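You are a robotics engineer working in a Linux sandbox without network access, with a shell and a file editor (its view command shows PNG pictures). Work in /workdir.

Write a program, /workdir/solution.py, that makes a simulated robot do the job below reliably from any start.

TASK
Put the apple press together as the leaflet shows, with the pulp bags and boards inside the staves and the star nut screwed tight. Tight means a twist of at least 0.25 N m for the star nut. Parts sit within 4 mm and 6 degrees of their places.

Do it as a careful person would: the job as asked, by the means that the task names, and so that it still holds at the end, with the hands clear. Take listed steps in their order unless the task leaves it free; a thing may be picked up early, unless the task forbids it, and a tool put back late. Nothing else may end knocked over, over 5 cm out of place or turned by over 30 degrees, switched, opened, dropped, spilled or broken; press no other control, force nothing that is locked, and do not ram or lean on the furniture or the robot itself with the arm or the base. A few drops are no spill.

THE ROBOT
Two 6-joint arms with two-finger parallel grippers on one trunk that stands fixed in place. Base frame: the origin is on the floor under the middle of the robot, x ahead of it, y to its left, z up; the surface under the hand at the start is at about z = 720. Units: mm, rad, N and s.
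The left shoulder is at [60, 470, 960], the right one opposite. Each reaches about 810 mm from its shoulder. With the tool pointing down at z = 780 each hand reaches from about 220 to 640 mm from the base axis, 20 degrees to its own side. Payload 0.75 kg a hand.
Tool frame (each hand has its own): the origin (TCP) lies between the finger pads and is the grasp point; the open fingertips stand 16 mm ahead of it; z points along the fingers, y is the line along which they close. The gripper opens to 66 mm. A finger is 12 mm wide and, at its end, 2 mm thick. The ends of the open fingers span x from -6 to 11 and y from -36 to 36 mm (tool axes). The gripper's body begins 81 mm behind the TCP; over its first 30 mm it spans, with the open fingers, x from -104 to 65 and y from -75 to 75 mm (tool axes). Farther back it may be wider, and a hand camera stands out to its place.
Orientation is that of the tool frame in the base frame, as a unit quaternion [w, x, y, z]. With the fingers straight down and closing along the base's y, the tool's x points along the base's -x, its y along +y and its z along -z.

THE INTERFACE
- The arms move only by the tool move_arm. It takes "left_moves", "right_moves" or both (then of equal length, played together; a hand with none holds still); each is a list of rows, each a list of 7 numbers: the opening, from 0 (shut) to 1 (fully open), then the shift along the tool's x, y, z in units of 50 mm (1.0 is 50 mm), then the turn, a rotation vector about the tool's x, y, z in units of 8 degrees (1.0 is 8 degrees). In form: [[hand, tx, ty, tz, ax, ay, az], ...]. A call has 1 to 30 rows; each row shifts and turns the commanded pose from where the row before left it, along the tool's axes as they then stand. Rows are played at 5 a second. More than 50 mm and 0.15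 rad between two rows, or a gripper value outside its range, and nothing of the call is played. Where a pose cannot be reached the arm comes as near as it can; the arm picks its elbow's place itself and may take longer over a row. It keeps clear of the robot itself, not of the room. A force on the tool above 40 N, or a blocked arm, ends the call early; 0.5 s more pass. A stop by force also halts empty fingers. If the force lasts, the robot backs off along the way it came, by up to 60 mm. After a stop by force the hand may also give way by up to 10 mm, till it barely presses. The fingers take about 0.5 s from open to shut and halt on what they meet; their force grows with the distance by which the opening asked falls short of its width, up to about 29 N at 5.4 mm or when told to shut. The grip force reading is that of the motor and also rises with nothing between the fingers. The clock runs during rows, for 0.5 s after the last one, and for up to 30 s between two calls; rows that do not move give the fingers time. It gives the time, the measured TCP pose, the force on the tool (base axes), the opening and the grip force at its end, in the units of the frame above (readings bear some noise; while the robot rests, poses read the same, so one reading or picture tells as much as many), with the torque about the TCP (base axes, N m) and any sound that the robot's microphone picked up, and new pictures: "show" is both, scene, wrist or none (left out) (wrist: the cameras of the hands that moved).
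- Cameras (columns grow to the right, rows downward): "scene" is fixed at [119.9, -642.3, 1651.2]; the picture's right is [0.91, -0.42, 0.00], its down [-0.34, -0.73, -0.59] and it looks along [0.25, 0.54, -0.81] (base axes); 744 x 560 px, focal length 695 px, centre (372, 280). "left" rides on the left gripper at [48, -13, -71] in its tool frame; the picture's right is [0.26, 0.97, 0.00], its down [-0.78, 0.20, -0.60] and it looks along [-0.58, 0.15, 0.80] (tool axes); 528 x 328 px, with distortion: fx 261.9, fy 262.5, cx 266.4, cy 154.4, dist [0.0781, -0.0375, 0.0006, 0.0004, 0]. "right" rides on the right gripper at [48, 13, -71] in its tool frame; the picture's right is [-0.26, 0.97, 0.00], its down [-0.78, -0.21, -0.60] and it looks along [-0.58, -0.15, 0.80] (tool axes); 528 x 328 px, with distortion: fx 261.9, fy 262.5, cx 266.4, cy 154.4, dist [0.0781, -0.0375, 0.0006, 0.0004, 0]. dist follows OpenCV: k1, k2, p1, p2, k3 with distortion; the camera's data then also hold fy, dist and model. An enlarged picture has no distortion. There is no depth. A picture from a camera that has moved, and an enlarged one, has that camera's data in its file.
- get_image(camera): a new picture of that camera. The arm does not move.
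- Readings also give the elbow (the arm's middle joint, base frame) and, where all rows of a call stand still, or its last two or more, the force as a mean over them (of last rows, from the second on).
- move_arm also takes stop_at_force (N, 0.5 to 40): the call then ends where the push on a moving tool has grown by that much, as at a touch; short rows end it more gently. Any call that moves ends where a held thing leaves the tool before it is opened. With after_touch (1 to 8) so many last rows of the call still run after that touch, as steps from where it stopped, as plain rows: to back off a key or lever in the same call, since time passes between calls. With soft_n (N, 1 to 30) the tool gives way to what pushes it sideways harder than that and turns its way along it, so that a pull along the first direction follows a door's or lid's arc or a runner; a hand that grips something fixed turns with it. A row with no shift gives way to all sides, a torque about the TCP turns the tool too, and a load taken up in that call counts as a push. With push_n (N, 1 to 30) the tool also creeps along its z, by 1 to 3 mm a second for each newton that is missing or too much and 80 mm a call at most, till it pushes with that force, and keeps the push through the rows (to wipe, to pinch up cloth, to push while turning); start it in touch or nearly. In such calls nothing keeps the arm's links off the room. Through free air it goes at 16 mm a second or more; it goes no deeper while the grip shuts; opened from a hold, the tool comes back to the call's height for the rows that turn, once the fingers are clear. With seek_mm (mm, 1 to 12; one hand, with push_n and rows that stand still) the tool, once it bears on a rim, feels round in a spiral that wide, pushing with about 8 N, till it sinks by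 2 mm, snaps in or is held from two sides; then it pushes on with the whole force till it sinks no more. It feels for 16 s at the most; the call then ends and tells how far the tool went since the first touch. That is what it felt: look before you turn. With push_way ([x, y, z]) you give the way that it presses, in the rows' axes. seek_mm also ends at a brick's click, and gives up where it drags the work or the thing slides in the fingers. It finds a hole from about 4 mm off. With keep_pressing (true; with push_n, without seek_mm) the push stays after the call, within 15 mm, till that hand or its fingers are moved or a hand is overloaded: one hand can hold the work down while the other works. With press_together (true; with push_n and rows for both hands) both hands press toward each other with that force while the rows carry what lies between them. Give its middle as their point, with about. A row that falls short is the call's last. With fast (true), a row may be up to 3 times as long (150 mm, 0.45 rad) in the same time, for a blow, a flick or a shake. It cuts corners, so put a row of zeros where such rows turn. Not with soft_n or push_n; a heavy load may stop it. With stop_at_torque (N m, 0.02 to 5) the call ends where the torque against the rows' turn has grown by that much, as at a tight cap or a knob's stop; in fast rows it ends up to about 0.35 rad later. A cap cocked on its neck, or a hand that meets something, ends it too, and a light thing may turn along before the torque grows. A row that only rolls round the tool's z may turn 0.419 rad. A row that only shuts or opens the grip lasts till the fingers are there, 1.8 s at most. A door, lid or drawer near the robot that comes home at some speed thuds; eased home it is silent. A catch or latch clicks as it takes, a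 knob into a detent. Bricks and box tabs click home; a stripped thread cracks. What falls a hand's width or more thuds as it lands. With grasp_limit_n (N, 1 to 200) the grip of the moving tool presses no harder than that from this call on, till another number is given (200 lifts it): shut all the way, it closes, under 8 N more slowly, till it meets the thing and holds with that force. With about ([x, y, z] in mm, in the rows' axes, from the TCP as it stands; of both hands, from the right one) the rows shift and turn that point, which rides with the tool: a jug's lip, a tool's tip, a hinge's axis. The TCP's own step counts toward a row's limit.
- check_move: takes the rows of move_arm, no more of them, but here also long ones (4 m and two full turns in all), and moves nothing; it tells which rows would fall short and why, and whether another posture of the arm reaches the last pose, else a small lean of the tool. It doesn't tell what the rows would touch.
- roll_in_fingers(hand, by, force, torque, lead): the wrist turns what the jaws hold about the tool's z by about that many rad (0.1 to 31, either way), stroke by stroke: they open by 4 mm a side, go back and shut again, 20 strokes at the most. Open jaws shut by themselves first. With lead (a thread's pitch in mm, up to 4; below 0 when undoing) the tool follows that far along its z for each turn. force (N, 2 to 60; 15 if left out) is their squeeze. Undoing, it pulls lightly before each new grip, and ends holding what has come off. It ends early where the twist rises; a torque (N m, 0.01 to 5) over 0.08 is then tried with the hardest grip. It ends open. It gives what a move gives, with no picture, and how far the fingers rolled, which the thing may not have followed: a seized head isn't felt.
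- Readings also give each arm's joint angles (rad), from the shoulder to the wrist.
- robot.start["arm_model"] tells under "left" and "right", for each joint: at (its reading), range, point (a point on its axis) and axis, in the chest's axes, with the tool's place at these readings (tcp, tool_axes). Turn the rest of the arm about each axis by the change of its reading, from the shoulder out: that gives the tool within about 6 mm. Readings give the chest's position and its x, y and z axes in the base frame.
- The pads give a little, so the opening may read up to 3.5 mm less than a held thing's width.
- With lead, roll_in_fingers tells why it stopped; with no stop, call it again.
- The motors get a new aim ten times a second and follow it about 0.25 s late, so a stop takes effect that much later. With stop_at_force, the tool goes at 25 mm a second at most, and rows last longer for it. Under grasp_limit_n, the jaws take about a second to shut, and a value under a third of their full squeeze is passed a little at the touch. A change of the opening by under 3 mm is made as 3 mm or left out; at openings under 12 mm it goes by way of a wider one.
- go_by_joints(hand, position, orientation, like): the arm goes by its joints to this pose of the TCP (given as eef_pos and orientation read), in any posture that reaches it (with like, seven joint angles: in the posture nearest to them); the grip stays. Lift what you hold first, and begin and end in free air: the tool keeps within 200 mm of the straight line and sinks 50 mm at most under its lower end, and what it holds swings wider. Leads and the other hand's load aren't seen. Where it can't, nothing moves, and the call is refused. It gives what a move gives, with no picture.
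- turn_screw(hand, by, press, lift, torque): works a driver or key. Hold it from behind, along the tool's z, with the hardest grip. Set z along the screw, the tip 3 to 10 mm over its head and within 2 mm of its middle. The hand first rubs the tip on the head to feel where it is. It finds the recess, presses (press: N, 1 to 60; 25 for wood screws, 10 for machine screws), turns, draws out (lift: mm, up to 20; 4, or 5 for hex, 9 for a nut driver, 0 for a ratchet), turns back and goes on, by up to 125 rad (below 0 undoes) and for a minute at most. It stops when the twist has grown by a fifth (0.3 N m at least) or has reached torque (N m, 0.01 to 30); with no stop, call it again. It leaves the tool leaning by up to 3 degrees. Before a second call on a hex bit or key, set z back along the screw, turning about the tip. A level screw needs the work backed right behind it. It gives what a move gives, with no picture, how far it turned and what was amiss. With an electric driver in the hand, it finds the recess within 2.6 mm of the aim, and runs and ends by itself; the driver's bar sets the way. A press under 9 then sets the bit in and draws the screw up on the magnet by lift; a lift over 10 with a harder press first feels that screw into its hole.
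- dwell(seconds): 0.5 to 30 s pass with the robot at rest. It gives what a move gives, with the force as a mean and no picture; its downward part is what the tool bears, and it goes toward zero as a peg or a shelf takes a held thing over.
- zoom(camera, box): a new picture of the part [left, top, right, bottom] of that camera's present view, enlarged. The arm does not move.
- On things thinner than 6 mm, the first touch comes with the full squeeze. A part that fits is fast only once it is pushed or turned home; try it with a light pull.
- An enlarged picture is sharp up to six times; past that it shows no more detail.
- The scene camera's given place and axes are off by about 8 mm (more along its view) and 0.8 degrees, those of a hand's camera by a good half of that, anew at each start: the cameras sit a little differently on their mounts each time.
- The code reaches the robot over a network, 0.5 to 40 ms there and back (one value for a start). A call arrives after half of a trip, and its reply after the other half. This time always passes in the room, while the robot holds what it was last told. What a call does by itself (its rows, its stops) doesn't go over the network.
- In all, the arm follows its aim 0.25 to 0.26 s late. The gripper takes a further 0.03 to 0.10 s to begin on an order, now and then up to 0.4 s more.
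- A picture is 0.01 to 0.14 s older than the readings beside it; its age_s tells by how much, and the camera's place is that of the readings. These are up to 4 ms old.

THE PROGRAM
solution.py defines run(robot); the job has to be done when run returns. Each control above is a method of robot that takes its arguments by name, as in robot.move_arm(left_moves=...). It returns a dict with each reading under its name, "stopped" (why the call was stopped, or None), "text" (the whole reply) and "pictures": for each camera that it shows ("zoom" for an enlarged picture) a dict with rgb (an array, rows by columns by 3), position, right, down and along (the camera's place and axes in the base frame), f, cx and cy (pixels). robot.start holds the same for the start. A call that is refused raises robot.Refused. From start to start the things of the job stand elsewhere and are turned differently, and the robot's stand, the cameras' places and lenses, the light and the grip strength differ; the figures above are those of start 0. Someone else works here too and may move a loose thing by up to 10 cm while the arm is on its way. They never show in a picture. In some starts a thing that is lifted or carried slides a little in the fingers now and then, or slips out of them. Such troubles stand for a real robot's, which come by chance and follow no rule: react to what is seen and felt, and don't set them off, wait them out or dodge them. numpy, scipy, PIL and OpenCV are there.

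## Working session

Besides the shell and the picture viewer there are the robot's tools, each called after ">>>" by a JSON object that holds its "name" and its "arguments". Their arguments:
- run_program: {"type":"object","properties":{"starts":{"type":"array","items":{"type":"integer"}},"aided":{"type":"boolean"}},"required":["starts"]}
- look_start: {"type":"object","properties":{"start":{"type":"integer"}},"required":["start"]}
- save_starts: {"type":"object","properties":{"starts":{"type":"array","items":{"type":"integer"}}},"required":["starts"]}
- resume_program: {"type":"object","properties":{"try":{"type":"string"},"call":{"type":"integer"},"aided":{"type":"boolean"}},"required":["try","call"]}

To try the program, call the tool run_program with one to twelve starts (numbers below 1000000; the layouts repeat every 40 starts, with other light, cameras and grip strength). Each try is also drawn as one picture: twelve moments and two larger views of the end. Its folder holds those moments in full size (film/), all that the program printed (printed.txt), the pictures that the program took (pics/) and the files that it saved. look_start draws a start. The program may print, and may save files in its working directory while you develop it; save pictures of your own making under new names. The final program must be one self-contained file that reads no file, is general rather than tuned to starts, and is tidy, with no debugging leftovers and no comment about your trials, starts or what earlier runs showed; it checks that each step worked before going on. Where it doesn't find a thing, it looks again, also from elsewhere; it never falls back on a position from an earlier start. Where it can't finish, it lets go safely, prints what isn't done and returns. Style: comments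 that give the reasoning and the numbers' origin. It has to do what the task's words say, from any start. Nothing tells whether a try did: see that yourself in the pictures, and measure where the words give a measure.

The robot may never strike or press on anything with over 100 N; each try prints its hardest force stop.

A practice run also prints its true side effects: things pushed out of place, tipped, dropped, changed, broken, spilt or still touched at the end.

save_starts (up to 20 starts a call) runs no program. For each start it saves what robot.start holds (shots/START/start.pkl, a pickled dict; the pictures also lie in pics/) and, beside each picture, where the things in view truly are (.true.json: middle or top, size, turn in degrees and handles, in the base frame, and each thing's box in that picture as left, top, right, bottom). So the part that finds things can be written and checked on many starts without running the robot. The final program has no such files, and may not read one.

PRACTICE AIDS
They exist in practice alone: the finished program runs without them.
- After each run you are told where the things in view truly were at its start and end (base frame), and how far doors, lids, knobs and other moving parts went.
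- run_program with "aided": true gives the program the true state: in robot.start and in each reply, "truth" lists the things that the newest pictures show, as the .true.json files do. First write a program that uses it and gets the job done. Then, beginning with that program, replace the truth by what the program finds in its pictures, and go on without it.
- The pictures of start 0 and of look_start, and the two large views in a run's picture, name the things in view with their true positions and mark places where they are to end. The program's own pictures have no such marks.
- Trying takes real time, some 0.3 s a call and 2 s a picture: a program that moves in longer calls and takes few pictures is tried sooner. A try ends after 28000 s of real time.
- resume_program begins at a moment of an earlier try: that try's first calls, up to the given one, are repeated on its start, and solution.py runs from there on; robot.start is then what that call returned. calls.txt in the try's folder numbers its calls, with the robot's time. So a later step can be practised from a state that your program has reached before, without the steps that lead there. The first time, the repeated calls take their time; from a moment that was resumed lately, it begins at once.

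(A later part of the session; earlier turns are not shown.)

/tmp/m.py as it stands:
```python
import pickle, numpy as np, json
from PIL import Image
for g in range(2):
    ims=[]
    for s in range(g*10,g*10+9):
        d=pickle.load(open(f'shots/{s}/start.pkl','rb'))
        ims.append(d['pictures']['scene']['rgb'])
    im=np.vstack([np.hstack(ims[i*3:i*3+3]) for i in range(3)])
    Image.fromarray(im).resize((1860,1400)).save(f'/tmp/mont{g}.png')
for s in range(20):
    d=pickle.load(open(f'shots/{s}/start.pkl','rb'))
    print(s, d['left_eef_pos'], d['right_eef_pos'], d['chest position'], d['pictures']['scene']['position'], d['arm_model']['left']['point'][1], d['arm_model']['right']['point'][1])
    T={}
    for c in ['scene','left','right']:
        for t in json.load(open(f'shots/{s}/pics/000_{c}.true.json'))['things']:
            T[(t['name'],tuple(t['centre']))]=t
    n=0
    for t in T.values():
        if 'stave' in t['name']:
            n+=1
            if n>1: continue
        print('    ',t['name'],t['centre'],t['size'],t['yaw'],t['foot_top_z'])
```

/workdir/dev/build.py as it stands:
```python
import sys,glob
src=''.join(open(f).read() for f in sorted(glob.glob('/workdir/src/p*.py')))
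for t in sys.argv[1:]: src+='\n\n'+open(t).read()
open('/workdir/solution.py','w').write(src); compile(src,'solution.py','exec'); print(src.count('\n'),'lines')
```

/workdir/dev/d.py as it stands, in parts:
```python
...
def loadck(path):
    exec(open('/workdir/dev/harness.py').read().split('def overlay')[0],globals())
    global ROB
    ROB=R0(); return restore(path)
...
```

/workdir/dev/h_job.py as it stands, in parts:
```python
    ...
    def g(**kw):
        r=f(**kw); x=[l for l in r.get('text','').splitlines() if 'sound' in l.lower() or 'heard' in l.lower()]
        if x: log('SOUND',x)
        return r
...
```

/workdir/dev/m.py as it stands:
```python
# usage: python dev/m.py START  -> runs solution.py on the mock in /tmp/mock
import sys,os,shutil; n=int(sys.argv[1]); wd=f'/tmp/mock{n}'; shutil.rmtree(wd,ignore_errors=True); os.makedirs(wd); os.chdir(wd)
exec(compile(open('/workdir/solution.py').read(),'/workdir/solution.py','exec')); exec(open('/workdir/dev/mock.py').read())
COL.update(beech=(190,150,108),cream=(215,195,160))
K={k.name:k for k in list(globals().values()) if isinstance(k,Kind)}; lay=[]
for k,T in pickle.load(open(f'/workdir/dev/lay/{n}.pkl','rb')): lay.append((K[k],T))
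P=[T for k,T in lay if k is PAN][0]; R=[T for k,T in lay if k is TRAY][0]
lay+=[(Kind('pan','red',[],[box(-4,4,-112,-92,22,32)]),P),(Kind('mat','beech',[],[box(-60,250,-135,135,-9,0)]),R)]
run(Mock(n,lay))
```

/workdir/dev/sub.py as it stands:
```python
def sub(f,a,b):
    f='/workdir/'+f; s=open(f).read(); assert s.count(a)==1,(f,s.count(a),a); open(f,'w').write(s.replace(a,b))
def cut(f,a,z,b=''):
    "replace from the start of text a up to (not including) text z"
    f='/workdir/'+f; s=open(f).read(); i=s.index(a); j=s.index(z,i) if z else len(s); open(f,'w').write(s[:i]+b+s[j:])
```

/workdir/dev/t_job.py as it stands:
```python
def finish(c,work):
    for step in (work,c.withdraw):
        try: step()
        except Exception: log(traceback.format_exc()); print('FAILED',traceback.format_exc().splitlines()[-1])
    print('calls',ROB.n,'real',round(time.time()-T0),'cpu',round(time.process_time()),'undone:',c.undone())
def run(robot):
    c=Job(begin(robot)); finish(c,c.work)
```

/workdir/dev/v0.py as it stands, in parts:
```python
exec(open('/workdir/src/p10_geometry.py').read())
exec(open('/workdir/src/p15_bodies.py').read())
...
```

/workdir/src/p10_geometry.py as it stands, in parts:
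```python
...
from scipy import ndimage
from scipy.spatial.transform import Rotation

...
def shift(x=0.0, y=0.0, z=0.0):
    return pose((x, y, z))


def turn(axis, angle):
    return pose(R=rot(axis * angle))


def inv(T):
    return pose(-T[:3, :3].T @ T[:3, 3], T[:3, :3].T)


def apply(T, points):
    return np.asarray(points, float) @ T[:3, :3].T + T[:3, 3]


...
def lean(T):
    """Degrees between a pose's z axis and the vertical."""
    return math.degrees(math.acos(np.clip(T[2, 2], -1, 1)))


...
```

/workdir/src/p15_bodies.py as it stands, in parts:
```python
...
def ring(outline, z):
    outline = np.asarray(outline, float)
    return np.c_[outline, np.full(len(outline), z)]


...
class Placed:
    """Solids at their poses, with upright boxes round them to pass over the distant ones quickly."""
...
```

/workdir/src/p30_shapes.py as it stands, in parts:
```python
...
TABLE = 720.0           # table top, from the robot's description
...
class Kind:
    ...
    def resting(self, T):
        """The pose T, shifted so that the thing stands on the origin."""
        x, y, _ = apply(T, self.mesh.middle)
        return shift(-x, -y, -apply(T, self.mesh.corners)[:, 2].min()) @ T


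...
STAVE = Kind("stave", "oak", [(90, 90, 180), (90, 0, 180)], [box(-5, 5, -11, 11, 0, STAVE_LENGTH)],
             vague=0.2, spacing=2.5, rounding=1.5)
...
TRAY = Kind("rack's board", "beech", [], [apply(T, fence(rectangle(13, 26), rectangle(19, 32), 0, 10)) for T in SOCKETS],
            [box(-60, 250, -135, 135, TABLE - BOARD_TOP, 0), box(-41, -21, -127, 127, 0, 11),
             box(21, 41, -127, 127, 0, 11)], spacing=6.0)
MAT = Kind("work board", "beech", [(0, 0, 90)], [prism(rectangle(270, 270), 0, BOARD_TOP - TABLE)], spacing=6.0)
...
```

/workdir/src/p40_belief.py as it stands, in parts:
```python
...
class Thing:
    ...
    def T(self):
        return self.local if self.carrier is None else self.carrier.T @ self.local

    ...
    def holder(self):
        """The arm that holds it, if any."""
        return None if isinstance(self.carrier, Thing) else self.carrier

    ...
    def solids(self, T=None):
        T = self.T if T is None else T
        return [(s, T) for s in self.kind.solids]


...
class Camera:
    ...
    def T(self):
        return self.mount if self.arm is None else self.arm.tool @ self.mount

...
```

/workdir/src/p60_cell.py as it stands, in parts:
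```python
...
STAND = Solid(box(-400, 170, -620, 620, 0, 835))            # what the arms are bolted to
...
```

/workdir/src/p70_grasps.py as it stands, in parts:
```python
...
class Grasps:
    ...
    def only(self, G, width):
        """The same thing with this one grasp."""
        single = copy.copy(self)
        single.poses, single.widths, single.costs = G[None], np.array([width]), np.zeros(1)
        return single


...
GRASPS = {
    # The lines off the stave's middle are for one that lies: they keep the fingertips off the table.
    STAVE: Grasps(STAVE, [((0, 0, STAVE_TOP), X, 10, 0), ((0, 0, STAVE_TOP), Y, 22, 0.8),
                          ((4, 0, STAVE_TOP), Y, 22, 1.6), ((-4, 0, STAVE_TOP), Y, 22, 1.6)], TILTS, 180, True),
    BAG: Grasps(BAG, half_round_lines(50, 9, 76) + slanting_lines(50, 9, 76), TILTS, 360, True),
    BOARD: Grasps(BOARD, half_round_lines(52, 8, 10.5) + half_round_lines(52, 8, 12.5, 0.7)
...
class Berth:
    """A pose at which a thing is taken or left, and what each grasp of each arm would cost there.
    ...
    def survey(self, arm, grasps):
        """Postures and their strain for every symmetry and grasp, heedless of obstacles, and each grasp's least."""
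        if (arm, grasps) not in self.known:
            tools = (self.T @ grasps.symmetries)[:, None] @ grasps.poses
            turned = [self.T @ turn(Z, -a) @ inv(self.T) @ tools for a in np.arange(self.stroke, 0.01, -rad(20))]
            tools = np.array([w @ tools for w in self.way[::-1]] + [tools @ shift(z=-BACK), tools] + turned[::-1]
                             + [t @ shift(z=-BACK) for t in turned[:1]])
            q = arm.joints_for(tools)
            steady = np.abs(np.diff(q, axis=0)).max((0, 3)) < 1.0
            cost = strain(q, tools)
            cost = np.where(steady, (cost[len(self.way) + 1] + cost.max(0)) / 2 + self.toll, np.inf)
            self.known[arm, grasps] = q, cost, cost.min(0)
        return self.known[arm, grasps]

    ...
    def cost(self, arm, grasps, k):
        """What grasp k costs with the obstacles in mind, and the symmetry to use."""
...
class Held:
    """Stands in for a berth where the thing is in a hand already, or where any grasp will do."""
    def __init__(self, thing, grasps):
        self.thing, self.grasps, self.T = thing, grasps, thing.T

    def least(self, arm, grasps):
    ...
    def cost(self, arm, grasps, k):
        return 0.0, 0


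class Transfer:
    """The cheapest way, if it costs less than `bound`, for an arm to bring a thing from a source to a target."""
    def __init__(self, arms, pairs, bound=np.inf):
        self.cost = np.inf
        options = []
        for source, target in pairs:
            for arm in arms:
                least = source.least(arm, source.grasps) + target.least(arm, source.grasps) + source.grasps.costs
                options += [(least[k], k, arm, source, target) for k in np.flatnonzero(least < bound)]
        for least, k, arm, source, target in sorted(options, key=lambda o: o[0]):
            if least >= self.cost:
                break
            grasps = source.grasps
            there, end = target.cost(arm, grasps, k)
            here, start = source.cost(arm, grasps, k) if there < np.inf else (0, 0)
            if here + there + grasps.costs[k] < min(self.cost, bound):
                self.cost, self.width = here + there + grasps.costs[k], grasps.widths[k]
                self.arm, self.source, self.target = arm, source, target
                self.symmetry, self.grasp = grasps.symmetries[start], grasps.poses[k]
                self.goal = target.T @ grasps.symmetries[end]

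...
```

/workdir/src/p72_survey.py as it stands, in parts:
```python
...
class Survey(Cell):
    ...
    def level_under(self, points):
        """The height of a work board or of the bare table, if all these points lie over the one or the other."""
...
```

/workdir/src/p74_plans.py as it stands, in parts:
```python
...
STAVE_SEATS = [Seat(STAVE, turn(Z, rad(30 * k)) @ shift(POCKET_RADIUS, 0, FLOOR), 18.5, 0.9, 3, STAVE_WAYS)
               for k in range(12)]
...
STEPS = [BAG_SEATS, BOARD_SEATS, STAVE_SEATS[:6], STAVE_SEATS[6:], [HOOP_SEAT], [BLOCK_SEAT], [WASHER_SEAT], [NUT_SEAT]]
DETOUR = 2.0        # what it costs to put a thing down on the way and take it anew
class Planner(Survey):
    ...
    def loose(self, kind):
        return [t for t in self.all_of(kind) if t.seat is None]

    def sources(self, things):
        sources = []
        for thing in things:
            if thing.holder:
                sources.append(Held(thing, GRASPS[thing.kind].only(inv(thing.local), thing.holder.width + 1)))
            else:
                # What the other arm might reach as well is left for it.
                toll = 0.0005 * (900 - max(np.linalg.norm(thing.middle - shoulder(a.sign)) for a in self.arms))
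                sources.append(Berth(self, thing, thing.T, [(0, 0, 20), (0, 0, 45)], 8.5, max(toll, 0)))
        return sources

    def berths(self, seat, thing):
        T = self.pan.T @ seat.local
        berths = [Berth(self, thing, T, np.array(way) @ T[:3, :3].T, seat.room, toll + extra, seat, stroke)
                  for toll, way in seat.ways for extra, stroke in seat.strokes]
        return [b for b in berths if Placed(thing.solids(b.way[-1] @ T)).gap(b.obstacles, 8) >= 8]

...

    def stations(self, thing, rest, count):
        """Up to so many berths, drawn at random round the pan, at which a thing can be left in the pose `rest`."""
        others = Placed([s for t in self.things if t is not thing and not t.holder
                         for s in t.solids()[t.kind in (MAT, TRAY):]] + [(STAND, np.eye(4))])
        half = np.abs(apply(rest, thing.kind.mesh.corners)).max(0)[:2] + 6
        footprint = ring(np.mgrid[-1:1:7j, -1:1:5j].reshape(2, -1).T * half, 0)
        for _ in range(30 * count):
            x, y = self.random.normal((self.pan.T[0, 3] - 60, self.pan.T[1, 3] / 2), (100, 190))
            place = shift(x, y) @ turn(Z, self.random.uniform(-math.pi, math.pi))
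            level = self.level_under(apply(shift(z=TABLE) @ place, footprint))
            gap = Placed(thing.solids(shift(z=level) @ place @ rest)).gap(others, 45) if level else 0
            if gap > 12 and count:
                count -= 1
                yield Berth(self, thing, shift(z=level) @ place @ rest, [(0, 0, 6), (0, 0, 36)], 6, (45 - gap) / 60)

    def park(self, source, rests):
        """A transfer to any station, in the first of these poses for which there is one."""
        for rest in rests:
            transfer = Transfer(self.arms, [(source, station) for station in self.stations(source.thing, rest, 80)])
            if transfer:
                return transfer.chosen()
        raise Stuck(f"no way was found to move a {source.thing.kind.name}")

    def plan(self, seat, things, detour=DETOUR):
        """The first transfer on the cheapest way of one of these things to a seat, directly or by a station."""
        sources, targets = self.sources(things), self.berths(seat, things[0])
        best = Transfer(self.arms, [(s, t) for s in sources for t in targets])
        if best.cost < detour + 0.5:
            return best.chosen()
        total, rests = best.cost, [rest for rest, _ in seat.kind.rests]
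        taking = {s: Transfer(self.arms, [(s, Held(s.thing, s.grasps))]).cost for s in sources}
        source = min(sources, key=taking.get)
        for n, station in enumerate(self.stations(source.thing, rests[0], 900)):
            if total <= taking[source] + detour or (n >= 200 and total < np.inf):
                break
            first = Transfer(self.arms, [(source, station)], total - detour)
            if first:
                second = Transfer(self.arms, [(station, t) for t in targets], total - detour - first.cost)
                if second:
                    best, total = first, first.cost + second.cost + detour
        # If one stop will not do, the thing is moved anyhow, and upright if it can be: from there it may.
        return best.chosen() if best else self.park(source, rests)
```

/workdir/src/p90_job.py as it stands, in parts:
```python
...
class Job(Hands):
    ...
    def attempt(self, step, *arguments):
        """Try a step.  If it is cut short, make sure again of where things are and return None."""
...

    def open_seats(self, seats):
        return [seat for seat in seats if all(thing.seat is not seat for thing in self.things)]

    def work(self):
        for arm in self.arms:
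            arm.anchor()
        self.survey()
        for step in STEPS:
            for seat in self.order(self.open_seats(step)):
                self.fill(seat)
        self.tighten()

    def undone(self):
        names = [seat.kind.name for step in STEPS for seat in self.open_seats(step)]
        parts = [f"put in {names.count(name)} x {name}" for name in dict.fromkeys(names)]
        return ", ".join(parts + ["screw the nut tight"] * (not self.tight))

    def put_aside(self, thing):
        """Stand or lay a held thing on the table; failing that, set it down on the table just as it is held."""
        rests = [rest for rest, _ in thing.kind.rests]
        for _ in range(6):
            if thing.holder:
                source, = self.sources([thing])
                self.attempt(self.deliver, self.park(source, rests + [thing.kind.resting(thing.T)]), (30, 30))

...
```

```bash
cd /workdir; python dev/build.py dev/harness.py dev/h_job.py dev/t_job.py; (timeout 500 python dev/m.py 4 2>&1 | tail -5; grep -c FILLED /tmp/mock4/log.txt; grep -v '  fit\|bring\|sink' /tmp/mock4/log.txt | tail -8); df -h /workdir | tail -1
```

```text
2680 lines
FAILED Stuck: a stave would not go into its place
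calls 952 real 442 cpu 477 undone: put in 3 x stave, put in 1 x hoop, put in 1 x block, put in 1 x washer, put in 1 x nut, screw the nut tight
13
    ~~~~~~~~~^^^^^^
  File "/workdir/solution.py", line 2627, in _logfill
    _fill(s,seat); th=[t for t in s.things if t.seat is seat][0]
    ~~~~~^^^^^^^^
  File "/workdir/solution.py", line 2417, in fill
    raise Stuck(f"a {seat.kind.name} would not go into its place")
Stuck: a stave would not go into its place

/dev/vda        252G  4.5G   77G   6% /
```

```bash
cd /workdir; grep -v '  fit' /tmp/mock4/log.txt | awk '/FILLED/{n++} n>=13' | sed -E 's/ +/ /g' | cut -c1-170 | head -50
```

```text
 504 559 FILLED stave9 misfit 1.5 mm 0.2 deg truth-belief None
 504 559 CHECKPOINT stave9
 504 559 plan stave10 left [382. 250.45 789.37] -> station [546.07 329.12 725. ] cost 3.23 tilt 48 w 22.00 way [ 0. 0. 36.]
 510 569 bring (tool axes) [-0.97 -0.25 0.18] -> [-0.97 -0.25 0.18] 0
 511 570 bring (tool axes) [-0.12 -0.19 0.18] -> [-0.12 -0.19 0.18] 0
 513 573 take True width 20.75 of 22.00
 523 588 bring (tool axes) [-0.38 -0.54 -0.13] -> [-0.38 -0.54 -0.13] 0
 523 588 arrive True off [-6.38 0.53 -0.2 ] [0.14 0.02 0.07] grasp off 0.8 mm 2.6 deg
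 524 589 sink -1.00 off [1.66 0.91 0.32] [ 0.13 -0.1 0.12] F [0 0 0]
 528 591 deliver True off [ 0.92 0.87 -0.16] [ 0.15 -0. 0.05]
 531 591 plan stave10 left [509.51 376.58 724.35] -> station [263.81 446.37 725. ] cost 3.03 tilt 80 w 22.00 way [ 0. 0. 36.]
 538 598 bring (tool axes) [ 0.18 -0.22 0.27] -> [ 0.18 -0.22 0.27] 0
 539 600 bring (tool axes) [-0.25 -0.12 -0.06] -> [-0.25 -0.12 -0.06] 0
 541 603 take True width 20.75 of 22.00
 551 611 bring (tool axes) [0.72 0.07 0.23] -> [0.72 0.07 0.23] 0
 551 611 arrive True off [-5.9 0.07 -0.75] [-0.12 0.17 0.2 ] grasp off 1.7 mm 0.3 deg
 552 612 sink -1.00 off [ 0.97 -0.17 -1.43] [-0.22 0.25 0.19] F [0 0 0]
 557 614 deliver True off [ 0.57 -0.34 -1.52] [-0.33 0.42 0.25]
 560 614 plan stave10 left [322.19 450.26 724.05] -> station [359.69 373.2 725. ] cost 3.28 tilt 80 w 22.00 way [ 0. 0. 36.]
 567 618 bring (tool axes) [0.32 0.18 0.38] -> [0.32 0.18 0.38] 0
 568 620 bring (tool axes) [ 0.1 0.03 -0.06] -> [ 0.1 0.03 -0.06] 0
 570 623 take True width 20.75 of 22.00
 578 627 bring (tool axes) [ 0.66 -0.23 -0.44] -> [ 0.66 -0.23 -0.44] 0
 578 627 arrive True off [-6.55 -0.23 -0.57] [-0.25 0.18 -0.1 ] grasp off 0.4 mm 0.5 deg
 579 628 sink -1.00 off [ 1.17 -0.15 -0.48] [-0.22 0.16 -0.12] F [0 0 0]
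 583 630 deliver True off [ 0.6 -0.43 -0.87] [-0.32 0.27 -0.19]
 585 630 plan stave10 left [411.15 401.53 724.62] -> station [386.14 436.77 725. ] cost 3.06 tilt 80 w 22.00 way [ 0. 0. 36.]
 591 634 bring (tool axes) [0.01 0.27 0.71] -> [0.01 0.27 0.71] 0
 592 636 bring (tool axes) [0.07 0.28 0.36] -> [0.07 0.28 0.36] 0
 594 639 take True width 20.75 of 22.00
 604 648 bring (tool axes) [ 0.38 -0.29 0.07] -> [ 0.38 -0.29 0.07] 0
 604 648 arrive True off [-5.99 -0.29 -0.38] [ 0.23 0.07 -0.11] grasp off 1.3 mm 0.4 deg
 605 649 sink -1.00 off [ 0.97 -0.55 -0.65] [ 0.22 0.07 -0.11] F [0 0 0]
 610 651 deliver True off [ 0.84 -0.81 -0.63] [ 0.21 0.16 -0.1 ]
 613 651 plan stave10 left [400.82 378.86 724.45] -> station [425.82 539.45 725. ] cost 3.06 tilt 80 w 22.00 way [ 0. 0. 36.]
 620 657 bring (tool axes) [ 0.44 -0.66 0.49] -> [ 0.44 -0.66 0.49] 0
 621 658 bring (tool axes) [ 0.01 0.2 -0.25] -> [ 0.01 0.2 -0.25] 0
 623 661 take True width 21.00 of 22.00
 634 674 bring (tool axes) [-0.12 0.41 0.02] -> [-0.12 0.41 0.02] 0
 634 674 arrive True off [-6.02 -0.41 -0.13] [-0.01 -0. -0.02] grasp off 0.9 mm 3.1 deg
 635 675 sink -1.00 off [ 0.77 -0.3 -0.39] [-0.01 0.07 -0.01] F [0 0 0]
 640 677 deliver True off [ 0.78 -0.74 -0.17] [-0.02 0. -0.02]
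 643 677 plan stave10 left [471.57 500.66 724.47] -> station [278.18 434.54 725. ] cost 2.97 tilt 80 w 22.00 way [ 0. 0. 36.]
 650 687 bring (tool axes) [ 0.03 -0.29 0.31] -> [ 0.03 -0.29 0.31] 0
 651 688 bring (tool axes) [ 0.07 -0.08 0.38] -> [ 0.07 -0.08 0.38] 0
 653 691 take True width 20.75 of 22.00
 662 697 bring (tool axes) [ 0.58 -0.77 -0.38] -> [ 0.58 -0.77 -0.38] 0
 662 697 arrive True off [-6.48 -0.77 -0.51] [-0.04 0.13 -0.1 ] grasp off 0.5 mm 0.4 deg
 663 698 sink -1.00 off [ 1.08 -1.03 -1.55] [-0.12 0.31 -0.11] F [0 0 0]
 667 700 deliver True off [ 0.78 -1.2 -1.34] [-0.15 0.31 -0.14]
```

```bash
cd /workdir; cat dev/d.py | head -30; grep -n 'order\|FILLED\|plan ' /tmp/mock4/log.txt | sed -E 's/ +/ /g' | cut -c1-170 | head -40; cat dev/why.py
```

```text
import glob,pickle,time,sys
for f in sorted(glob.glob('/workdir/src/p*.py')): exec(compile(open(f).read(),f,'exec'))
from PIL import Image
np.set_printoptions(precision=2,suppress=True,linewidth=200)
def show(ims,cols=2,out='/tmp/v.png'):
    h=max(i.shape[0] for i in ims); w=max(i.shape[1] for i in ims); M=np.zeros((h*((len(ims)+cols-1)//cols),w*cols,3),np.uint8)
    for k,i in enumerate(ims): M[k//cols*h:k//cols*h+i.shape[0],k%cols*w:k%cols*w+i.shape[1]]=i
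    Image.fromarray(M).save(out)
def draw(p,items,scale=1,col=(0,255,0),im=None,occl=True):
    if im is None: im=cv2.resize(p.rgb,None,fx=scale,fy=scale,interpolation=cv2.INTER_AREA if scale<1 else cv2.INTER_CUBIC)
    for k,(m,T) in enumerate(items):
        for u in Outline(p,m,T,(items[:k]+items[k+1:]+p.robot_solids) if occl else []).uv:
            cv2.circle(im,tuple(int(round(x*16)) for x in (u+.5)*scale-.5),10,col,-1,cv2.LINE_AA,4)
    return im
def label(im,t): cv2.putText(im,str(t),(4,16),0,.5,(0,0,0),3); cv2.putText(im,str(t),(4,16),0,.5,(255,255,255),1); return im
class R0: pass
def load(n,run='013'):
    D=pickle.load(open(f'/workdir/runs/{run}_start{n}/rec.pkl','rb')); r=R0(); r.start=D['start']; return Cell(r),D
def goto(c,d):
    for a,q,w in zip(c.arms,d['q'],d['w']): a.arrive(q); a.width=w
    return Picture(dict(scene=c.scene,left=c.arms[0].camera,right=c.arms[1].camera)[d['cam']],d['data'],c.robot_solids())
def truepan(D): tp=[t for t in D['truth'] if 'pan' in t['name']][0]; return shift(*tp['centre'][:2],720)@turn(Z,rad(tp['yaw']))@shift(0,11)
STARTS=[0,1,2,4,6,7,13,15,17]
def truerack(D):
    S=[t for t in D['truth'] if 'stave' in t['name']]; c=np.array([t['centre'][:2] for t in S]); return shift(*(c.min(0)+c.max(0))/2,729)@turn(Z,rad(S[0]['yaw']+90))
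def calibrated(n):
    c,D=load(n); P=truepan(D); K=truerack(D)
    pan=c.add(PAN,P,spread((.4,.4,.3),(.03,.03,.4))); rack=c.add(RACK,K,spread((1,1,.3),(.03,.03,.5)))
    for it in range(2):
        pics=[]
100: 96 130 order bag0 bag6
101: 96 130 plan bag0 right [ 335.3 -472.88 772.02] -> bag0 [ 442.66 -132.74 749.98] cost 1.13 tilt 16 w 37.65 way [24.59 4.53 45. ]
126: 132 155 FILLED bag0 misfit 1.1 mm 0.9 deg truth-belief None
128: 132 155 plan bag6 right [ 331.18 -339.45 771.36] -> bag6 [ 444.22 -130.48 749.84] cost 1.14 tilt 16 w 37.65 way [-24.58 -4.57 45. ]
140: 150 180 plan bag6 right held -> bag6 [ 443.87 -130.75 750. ] cost 0.04 tilt 15 w 35.25 way [-24.58 -4.56 45. ]
156: 173 188 FILLED bag6 misfit 2.1 mm 1.7 deg truth-belief None
158: 173 188 order board6 board0
159: 173 188 plan board6 right [ 513.51 -317.38 740.04] -> board6 [ 443.7 -131.02 834.94] cost 1.36 tilt 24 w 42.35 way [-24.58 -4.57 27. ]
175: 203 219 FILLED board6 misfit 0.6 mm 0.3 deg truth-belief None
177: 203 219 plan board0 right [ 619.22 -439.15 728.24] -> board0 [ 443.7 -131.33 834.99] cost 1.56 tilt 16 w 40.79 way [24.58 4.58 27. ]
192: 234 250 FILLED board0 misfit 0.3 mm 0.1 deg truth-belief None
194: 234 250 order stave4 stave5 stave3 stave2 stave1 stave0
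195: 234 250 plan stave4 right [309.8 33.58 789.49] -> stave4 [489.9 -92.24 749.91] cost 0.79 tilt 0 w 10.00 way [ 21.12 -10.9 55. ]
211: 265 291 FILLED stave4 misfit 0.5 mm 0.2 deg truth-belief None
213: 265 291 plan stave5 right [371.74 30.69 789.42] -> stave5 [463.98 -74.15 749.84] cost 0.38 tilt 8 w 10.00 way [ 7.4 20.73 55. ]
231: 298 327 FILLED stave5 misfit 0.7 mm 0.5 deg truth-belief None
233: 298 327 plan stave3 right [311.86 77.53 789.48] -> stave3 [ 503.47 -120.27 749.81] cost 0.42 tilt 16 w 10.00 way [21.65 3.98 54.99]
249: 328 355 FILLED stave3 misfit 1.0 mm 0.1 deg truth-belief None
251: 328 355 plan stave2 right [373.79 74.64 789.41] -> stave2 [ 500.93 -151.69 749.79] cost 0.43 tilt 16 w 10.00 way [20.74 -7.37 55. ]
271: 363 386 FILLED stave2 misfit 0.8 mm 1.3 deg truth-belief None
273: 363 386 plan stave1 right [313.91 121.49 789.47] -> stave1 [ 482.9 -177.63 749.75] cost 0.57 tilt 24 w 10.00 way [ 14.29 -16.74 55. ]
289: 394 420 FILLED stave1 misfit 0.3 mm 0.7 deg truth-belief None
291: 394 420 plan stave0 right [375.84 118.59 789.4 ] -> stave0 [ 454.33 -191.25 749.78] cost 0.43 tilt 32 w 10.00 way [ 3.99 -21.63 55. ]
315: 421 452 FILLED stave0 misfit 0.1 mm 0.2 deg truth-belief None
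317: 421 452 order stave7 stave8 stave9 stave10 stave11 stave6
318: 421 452 plan stave7 right [315.96 165.44 789.46] -> stave7 [403.78 -84.58 749.72] cost 0.98 tilt 32 w 10.00 way [-14.23 16.75 55.01]
334: 451 482 FILLED stave7 misfit 0.6 mm 0.7 deg truth-belief None
336: 451 482 plan stave8 right [377.89 162.55 789.39] -> stave8 [ 385.69 -110.7 749.72] cost 1.23 tilt 40 w 10.00 way [-20.7 7.36 55.01]
354: 477 521 FILLED stave8 misfit 1.0 mm 0.1 deg truth-belief None
356: 477 521 plan stave9 right [318.01 209.39 789.45] -> stave9 [ 383.25 -141.83 749.66] cost 1.15 tilt 48 w 10.00 way [-21.6 -3.98 55.01]
374: 504 559 FILLED stave9 misfit 1.5 mm 0.2 deg truth-belief None
376: 504 559 plan stave10 left [382. 250.45 789.37] -> station [546.07 329.12 725. ] cost 3.23 tilt 48 w 22.00 way [ 0. 0. 36.]
390: 531 591 plan stave10 left [509.51 376.58 724.35] -> station [263.81 446.37 725. ] cost 3.03 tilt 80 w 22.00 way [ 0. 0. 36.]
404: 560 614 plan stave10 left [322.19 450.26 724.05] -> station [359.69 373.2 725. ] cost 3.28 tilt 80 w 22.00 way [ 0. 0. 36.]
418: 585 630 plan stave10 left [411.15 401.53 724.62] -> station [386.14 436.77 725. ] cost 3.06 tilt 80 w 22.00 way [ 0. 0. 36.]
432: 613 651 plan stave10 left [400.82 378.86 724.45] -> station [425.82 539.45 725. ] cost 3.06 tilt 80 w 22.00 way [ 0. 0. 36.]
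446: 643 677 plan stave10 left [471.57 500.66 724.47] -> station [278.18 434.54 725. ] cost 2.97 tilt 80 w 22.00 way [ 0. 0. 36.]
460: 670 700 plan stave10 left [333.72 417.3 723.6 ] -> station [588.39 331.15 725. ] cost 4.67 tilt 80 w 22.00 way [ 0. 0. 36.]
474: 698 722 plan stave10 left [558.94 383.25 724.24] -> station [252.62 338.96 725. ] cost 3.16 tilt 80 w 22.00 way [ 0. 0. 36.]
488: 723 743 plan stave10 left [297.1 379.21 724.14] -> station [413.24 328.26 725. ] cost 3.38 tilt 80 w 22.00 way [ 0. 0. 36.]
# python dev/why.py RUN/ck_N.pkl KIND
exec(open('/workdir/dev/d.py').read())
c=loadck('/workdir/runs/'+sys.argv[1]); kind=globals()[sys.argv[2]]
for th in c.loose(kind):
    s=c.sources([th])[0]; print('thing',centre(th),'yaw %.0f lean %.0f'%(math.degrees(heading(th.T)),lean(th.T)),[(a.name,'%.2f'%s.least(a,s.grasps).min(),'%.2f'%Transfer([a],[(s,Held(th,s.grasps))]).cost) for a in c.arms])
for seat in c.open_seats([s for st in STEPS for s in st if s.kind is kind]):
    B=c.berths(seat,th); print('seat',round(math.degrees(heading(c.pan.T@seat.local))),len(B),[(a.name,'%.2f'%Transfer([a],[(Held(th,b.grasps),b) for b in B]).cost) for a in c.arms])
```

```bash
cd /workdir; sed -n 30,69p dev/d.py | grep -n "loadck" -A12 | head -30; cat > /tmp/a.py <<'E'
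exec(open('/workdir/dev/d.py').read())
c=loadck('/tmp/mock4/ck_504.pkl')
seat=STAVE_SEATS[10]
print(c.pan.T[:2,3])
for th in c.loose(STAVE):
    s=c.sources([th])[0]; print('thing',th.middle,[(a.name,'%.2f'%Transfer([a],[(s,Held(th,s.grasps))]).cost) for a in c.arms])
for k in (10,11,6):
  B=c.berths(STAVE_SEATS[k],th); print('seat',k,len(B),[(a.name,'%.2f'%Transfer([a],[(Held(th,b.grasps),b) for b in B]).cost) for a in c.arms])
B=c.berths(seat,th)
a=c.arms[1]; g=GRASPS[STAVE]
for k in range(len(g.poses)):
    v=min(b.cost(a,g,k)[0] for b in B)
    if v<np.inf: print(k,'tilt %.0f'%(180-lean(g.poses[k])),g.widths[k],g.poses[k][:3,2],'%.2f'%v)
import collections
for rest,_ in STAVE.rests:
  t=time.time(); n=collections.Counter()
  for st in c.stations(th,rest,300):
    f=bool(Transfer(c.arms,[(s,st)])); sc=bool(Transfer(c.arms,[(st,b) for b in B])); n[f,sc]+=1
  print(n,time.time()-t)
E
python /tmp/a.py
```

```text
36:def loadck(path):
37-    exec(open('/workdir/dev/harness.py').read().split('def overlay')[0],globals())
38-    global ROB
39-    ROB=R0(); return restore(path)
40-def centre(t): return t.middle
[ 443.19 -130.6 ]
thing [320.06 253.34 789.44] [('left', '0.06'), ('right', 'inf')]
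thing [379.94 206.5  789.38] [('left', '0.07'), ('right', '1.14')]
thing [382.   250.45 789.37] [('left', '0.05'), ('right', 'inf')]
seat 10 4 [('left', 'inf'), ('right', '0.04')]
seat 11 4 [('left', 'inf'), ('right', '0.04')]
seat 6 2 [('left', '2.06'), ('right', '0.03')]
8 tilt 48 10 [ 0.   -0.74 -0.67] 0.66
10 tilt 40 10 [ 0.   -0.64 -0.77] 0.57
11 tilt 40 10 [ 0.   -0.64 -0.77] 0.57
12 tilt 32 10 [ 0.   -0.53 -0.85] 0.47
13 tilt 32 10 [ 0.   -0.53 -0.85] 0.47
14 tilt 24 10 [ 0.   -0.41 -0.91] 0.35
15 tilt 24 10 [ 0.   -0.41 -0.91] 0.35
16 tilt 16 10 [ 0.   -0.28 -0.96] 0.23
17 tilt 16 10 [ 0.   -0.28 -0.96] 0.23
18 tilt 8 10 [ 0.   -0.14 -0.99] 0.12
19 tilt 8 10 [ 0.   -0.14 -0.99] 0.12
20 tilt 0 10 [ 0.  0. -1.] 0.04
21 tilt 0 10 [ 0.  0. -1.] 0.04
22 tilt 8 10 [ 0.    0.14 -0.99] 0.12
23 tilt 8 10 [ 0.    0.14 -0.99] 0.12
24 tilt 16 10 [ 0.    0.28 -0.96] 0.23
25 tilt 16 10 [ 0.    0.28 -0.96] 0.23
26 tilt 24 10 [ 0.    0.41 -0.91] 0.35
27 tilt 24 10 [ 0.    0.41 -0.91] 0.35
28 tilt 32 10 [ 0.    0.53 -0.85] 0.47
29 tilt 32 10 [ 0.    0.53 -0.85] 0.47
30 tilt 40 10 [ 0.    0.64 -0.77] 0.57
31 tilt 40 10 [ 0.    0.64 -0.77] 0.57
33 tilt 48 10 [ 0.    0.74 -0.67] 0.66
113 tilt 32 22 [-0.53  0.   -0.85] 4.26
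138 tilt 32 22 [ 0.53  0.   -0.85] 4.26
Counter({(False, False): 202, (True, False): 98}) 7.170095205307007
Counter({(True, False): 129, (False, False): 125, (False, True): 40, (True, True): 6}) 6.968222618103027
```

```bash
cd /workdir; head -30 src/p10_geometry.py; cat > /tmp/e.py <<'E'
exec(open('/workdir/dev/sub.py').read())
f='src/p70_grasps.py'
sub(f,"cost = np.where(steady, (cost[len(self.way) + 1] + cost.max(0)) / 2 + self.toll, np.inf)","cost = np.where(steady, (cost[len(self.way) + 1] + cost.max(0)) / 2, np.inf)")
sub(f,"self.thing, self.grasps, self.T = thing, grasps, thing.T\n","self.thing, self.grasps, self.T, self.toll = thing, grasps, thing.T, 0.0\n")
sub(f,"""                least = source.least(arm, source.grasps) + target.least(arm, source.grasps) + source.grasps.costs
                options += [(least[k], k, arm, source, target) for k in np.flatnonzero(least < bound)]
        for least, k, arm, source, target in sorted(options, key=lambda o: o[0]):
""","""                tolls = source.grasps.costs + source.toll + target.toll
                least = tolls + source.least(arm, source.grasps) + target.least(arm, source.grasps)
                options += [(least[k], tolls[k], k, arm, source, target) for k in np.flatnonzero(least < bound)]
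        for least, toll, k, arm, source, target in sorted(options, key=lambda o: o[0]):
""")
sub(f,"""            if here + there + grasps.costs[k] < min(self.cost, bound):
                self.cost, self.width = here + there + grasps.costs[k], grasps.widths[k]
""","""            if here + there + toll < min(self.cost, bound):
                self.cost, self.width = here + there + toll, grasps.widths[k]
""")
f='src/p74_plans.py'
cut(f,"    def sources(self, things):","    def berths(self",'''    def open_seats(self, seats):
        return [seat for seat in seats if all(thing.seat is not seat for thing in self.things)]

    def source(self, thing):
        if thing.holder:
            return Held(thing, GRASPS[thing.kind].only(inv(thing.local), thing.holder.width + 1))
        return Berth(self, thing, thing.T, [(0, 0, 20), (0, 0, 45)], 8.5)

    def ration(self, sources, seat):
        """Put a toll on those of some like parts that will be needed for later seats, which no other could fill as well.

        Many a seat is within reach of one arm only, and so is many a part.
        """
        later = [s for step in STEPS for s in self.open_seats(step) if s.kind is seat.kind and s is not seat]
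        targets = [self.berths(s, sources[0].thing) for s in later]
        costs = np.array([[min(Transfer(self.arms, [(source, b) for b in berths], 3 * DETOUR).cost, 3 * DETOUR)
                           for berths in targets] for source in sources])
        without = [np.delete(costs, k, 0) for k in range(len(sources))]
        tolls = [rest[linear_sum_assignment(rest)].sum() for rest in without]
        for source, toll in zip(sources, tolls):
            source.toll = toll - min(tolls)

''')
sub(f,"""        sources, targets = self.sources(things), self.berths(seat, things[0])
""","""        sources, targets = [self.source(thing) for thing in things], self.berths(seat, things[0])
        if len(sources) > 1:
            self.ration(sources, seat)
""")
sub(f,"""        for n, station in enumerate(self.stations(source.thing, rests[0], 900)):
""","""        # A stave is laid on its face or on its edge, whichever suits the next grasp; all else is left upright.
        for n, station in enumerate(self.stations(source.thing, rests if seat.kind is STAVE else rests[:1], 900)):
""")
cut(f,"    def stations(self, thing, rest, count):","    def park(",'''    def stations(self, thing, rests, count):
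        """Up to so many berths, drawn at random round the pan, at which a thing can be left in one of these poses."""
        others = Placed([s for t in self.things if t is not thing and not t.holder
                         for s in t.solids()[t.kind in (MAT, TRAY):]] + [(STAND, np.eye(4))])
        for _ in range(30 * count):
            rest = rests[self.random.integers(len(rests))]
            half = np.abs(apply(rest, thing.kind.mesh.corners)).max(0)[:2] + 6
            x, y = self.random.normal((self.pan.T[0, 3] - 60, self.pan.T[1, 3] / 2), (100, 190))
            place = shift(x, y) @ turn(Z, self.random.uniform(-math.pi, math.pi))
            level = self.level_under(apply(place, ring(np.mgrid[-1:1:7j, -1:1:5j].reshape(2, -1).T * half, TABLE)))
            gap = Placed(thing.solids(shift(z=level) @ place @ rest)).gap(others, 45) if level else 0
            if gap > 12 and count:
                count -= 1
                yield Berth(self, thing, shift(z=level) @ place @ rest, [(0, 0, 6), (0, 0, 36)], 6, (45 - gap) / 60)

''')
sub(f,"self.stations(source.thing, rest, 80)","self.stations(source.thing, [rest], 80)")
f='src/p90_job.py'
sub(f,"""    def open_seats(self, seats):
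        return [seat for seat in seats if all(thing.seat is not seat for thing in self.things)]

""","")
sub(f,"""                source, = self.sources([thing])
                self.attempt(self.deliver, self.park(source, rests + [thing.kind.resting(thing.T)]), (30, 30))""","""                self.attempt(self.deliver, self.park(self.source(thing), rests + [thing.kind.resting(thing.T)]), (30, 30))""")
sub('src/p10_geometry.py',"from scipy.spatial","from scipy.optimize import linear_sum_assignment\nfrom scipy.spatial") if open('src/p10_geometry.py').read().count("from scipy.spatial")==1 else print('CHECK import')
E
cat dev/sub.py; python /tmp/e.py; grep -n "import" src/p10_geometry.py; sed -i 's/c.sources(\[th\])\[0\]/c.source(th)/' dev/why.py
```

```text
import copy
import math
from functools import cached_property
import numpy as np
import cv2
from scipy import ndimage
from scipy.spatial.transform import Rotation

# ---------------------------------------------------------------- geometry
# A pose is a 4 x 4 matrix, in mm.  Angles are in rad unless a name says deg.

X, Y, Z = np.eye(3)
rad = math.radians


def unit(v):
    return np.asarray(v, float) / np.linalg.norm(v)


def rot(v):
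    """Rotation matrix of a rotation vector."""
    x, y, z = (float(c) for c in v)
    a = math.sqrt(x * x + y * y + z * z)
    if a < 1e-12:
        return np.eye(3)
    k = np.array([[0, -z, y], [z, 0, -x], [-y, x, 0]]) / a
    return np.eye(3) + math.sin(a) * k + (1 - math.cos(a)) * k @ k


def rotvec(R):
def sub(f,a,b):
    f='/workdir/'+f; s=open(f).read(); assert s.count(a)==1,(f,s.count(a),a); open(f,'w').write(s.replace(a,b))
def cut(f,a,z,b=''):
    "replace from the start of text a up to (not including) text z"
    f='/workdir/'+f; s=open(f).read(); i=s.index(a); j=s.index(z,i) if z else len(s); open(f,'w').write(s[:i]+b+s[j:])
1:import copy
2:import math
3:from functools import cached_property
4:import numpy as np
5:import cv2
6:from scipy import ndimage
7:from scipy.optimize import linear_sum_assignment
8:from scipy.spatial.transform import Rotation
```

```bash
cd /workdir; python dev/build.py dev/harness.py dev/h_job.py dev/t_job.py; for n in 4 0; do (timeout 560 python dev/m.py $n 2>&1 | tail -3 > /tmp/o$n.txt) & done; wait; cat /tmp/o4.txt /tmp/o0.txt;  grep 'order\|plan ' /tmp/mock4/log.txt | sed -E 's/ +/ /g' | cut -c1-150 | head -40; nproc; free -g | head -2
```

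```text
2692 lines
FAILED Stuck: the nut would not come tight
calls 1070 real 173 cpu 174 undone: screw the nut tight
FAILED Stuck: the nut would not come tight
calls 1023 real 158 cpu 160 undone: screw the nut tight
 96 130 order bag0 bag6
 96 130 plan bag0 right [ 335.3 -472.88 772.02] -> bag0 [ 442.66 -132.74 749.98] cost 1.13 tilt 16 w 37.65 way [24.59 4.53 45. ]
 132 155 plan bag6 right [ 331.18 -339.45 771.36] -> bag6 [ 444.22 -130.48 749.84] cost 1.13 tilt 16 w 37.65 way [-24.58 -4.57 45. ]
 150 180 plan bag6 right held -> bag6 [ 443.87 -130.75 750. ] cost 0.04 tilt 15 w 35.25 way [-24.58 -4.56 45. ]
 173 188 order board6 board0
 173 188 plan board6 right [ 513.51 -317.38 740.04] -> board6 [ 443.7 -131.02 834.94] cost 1.61 tilt 24 w 42.35 way [-24.58 -4.57 27. ]
 203 219 plan board0 right [ 619.22 -439.15 728.24] -> board0 [ 443.7 -131.33 834.99] cost 1.56 tilt 16 w 40.79 way [24.58 4.58 27. ]
 234 250 order stave4 stave5 stave3 stave2 stave1 stave0
 234 250 plan stave4 left [320.06 253.34 789.44] -> stave4 [489.9 -92.24 749.91] cost 0.95 tilt 40 w 10.00 way [16.75 14.28 55. ]
 264 288 plan stave5 left [379.94 206.5 789.38] -> stave5 [463.83 -74. 749.81] cost 0.85 tilt 40 w 10.00 way [ 7.36 20.75 54.99]
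 294 324 plan stave3 right [373.79 74.64 789.41] -> stave3 [ 503.59 -120.51 749.82] cost 1.08 tilt 16 w 10.00 way [21.64 4.01 55. ]
 323 363 plan stave2 right [309.8 33.58 789.49] -> stave2 [ 500.95 -151.97 749.81] cost 1.07 tilt 0 w 10.00 way [20.74 -7.35 55. ]
 352 402 plan stave1 right [311.86 77.53 789.48] -> stave1 [ 483.05 -177.88 749.84] cost 1.07 tilt 8 w 10.00 way [ 14.28 -16.72 55. ]
 378 433 plan stave0 right [375.84 118.59 789.4 ] -> stave0 [ 454.55 -191.25 749.72] cost 0.76 tilt 32 w 10.00 way [ 4. -21.62 55. ]
 409 466 order stave7 stave8 stave9 stave10 stave11 stave6
 409 466 plan stave7 right [371.74 30.69 789.42] -> stave7 [403.75 -84.93 749.69] cost 1.07 tilt 8 w 10.00 way [-14.25 16.76 55. ]
 441 496 plan stave8 right [315.96 165.44 789.46] -> stave8 [ 385.92 -110.99 749.68] cost 1.12 tilt 32 w 10.00 way [-20.71 7.38 55.01]
 466 529 plan stave9 right [377.89 162.55 789.39] -> stave9 [ 383.38 -142.16 749.56] cost 1.38 tilt 40 w 10.00 way [-21.62 -3.97 55.01]
 493 568 plan stave10 right [313.91 121.49 789.47] -> stave10 [ 396.91 -170.5 749.5 ] cost 3.35 tilt 24 w 10.00 way [-16.74 -14.24 55.01]
 522 616 plan stave11 left [318.01 209.39 789.45] -> station [ 248.48 -236.58 725. ] cost 3.20 tilt 40 w 22.00 way [ 0. 0. 36.]
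 546 642 plan stave11 right [ 256.33 -177.03 723.94] -> stave11 [ 423.02 -188.3 749.43] cost 4.40 tilt 80 w 22.00 way [ -7.37 -20.71 55.01]
 571 687 plan stave6 left [382. 250.45 789.37] -> stave6 [432.47 -70.79 749.42] cost 3.15 tilt 48 w 22.00 way [-3.96 21.65 54.99]
 600 724 order hoop0
 600 724 plan hoop0 left [497.4 161.52 751.43] -> station [496.39 89.54 729. ] cost 0.13 tilt 0 w 7.00 way [ 0. 0. 36.]
 622 747 plan hoop0 right [496.17 89.63 750.43] -> hoop0 [ 443.48 -131. 851.52] cost 0.61 tilt 40 w 7.00 way [ 0.01 0.01 68. ]
 654 780 order block0
 654 780 plan block0 right [ 404.29 -335.83 743.27] -> block0 [ 443.46 -130.93 850.53] cost 0.00 tilt 0 w 56.00 way [ 0.01 0. 81. ]
 687 818 order washer0
 687 818 plan washer0 right [ 430.01 -406.86 735.02] -> washer0 [ 443.41 -130.99 879.04] cost 1.15 tilt 0 w 42.00 way [ 0.01 0.01 52.5 ]
 718 845 order nut0
 718 845 plan nut0 right [ 431.47 -568.68 740.02] -> nut0 [ 443.39 -130.91 898.54] cost 0.39 tilt 32 w 49.00 way [ 0.01 0. 30. ]
2
               total        used        free      shared  buff/cache   available
Mem:               3           0           3           0           0           3
```

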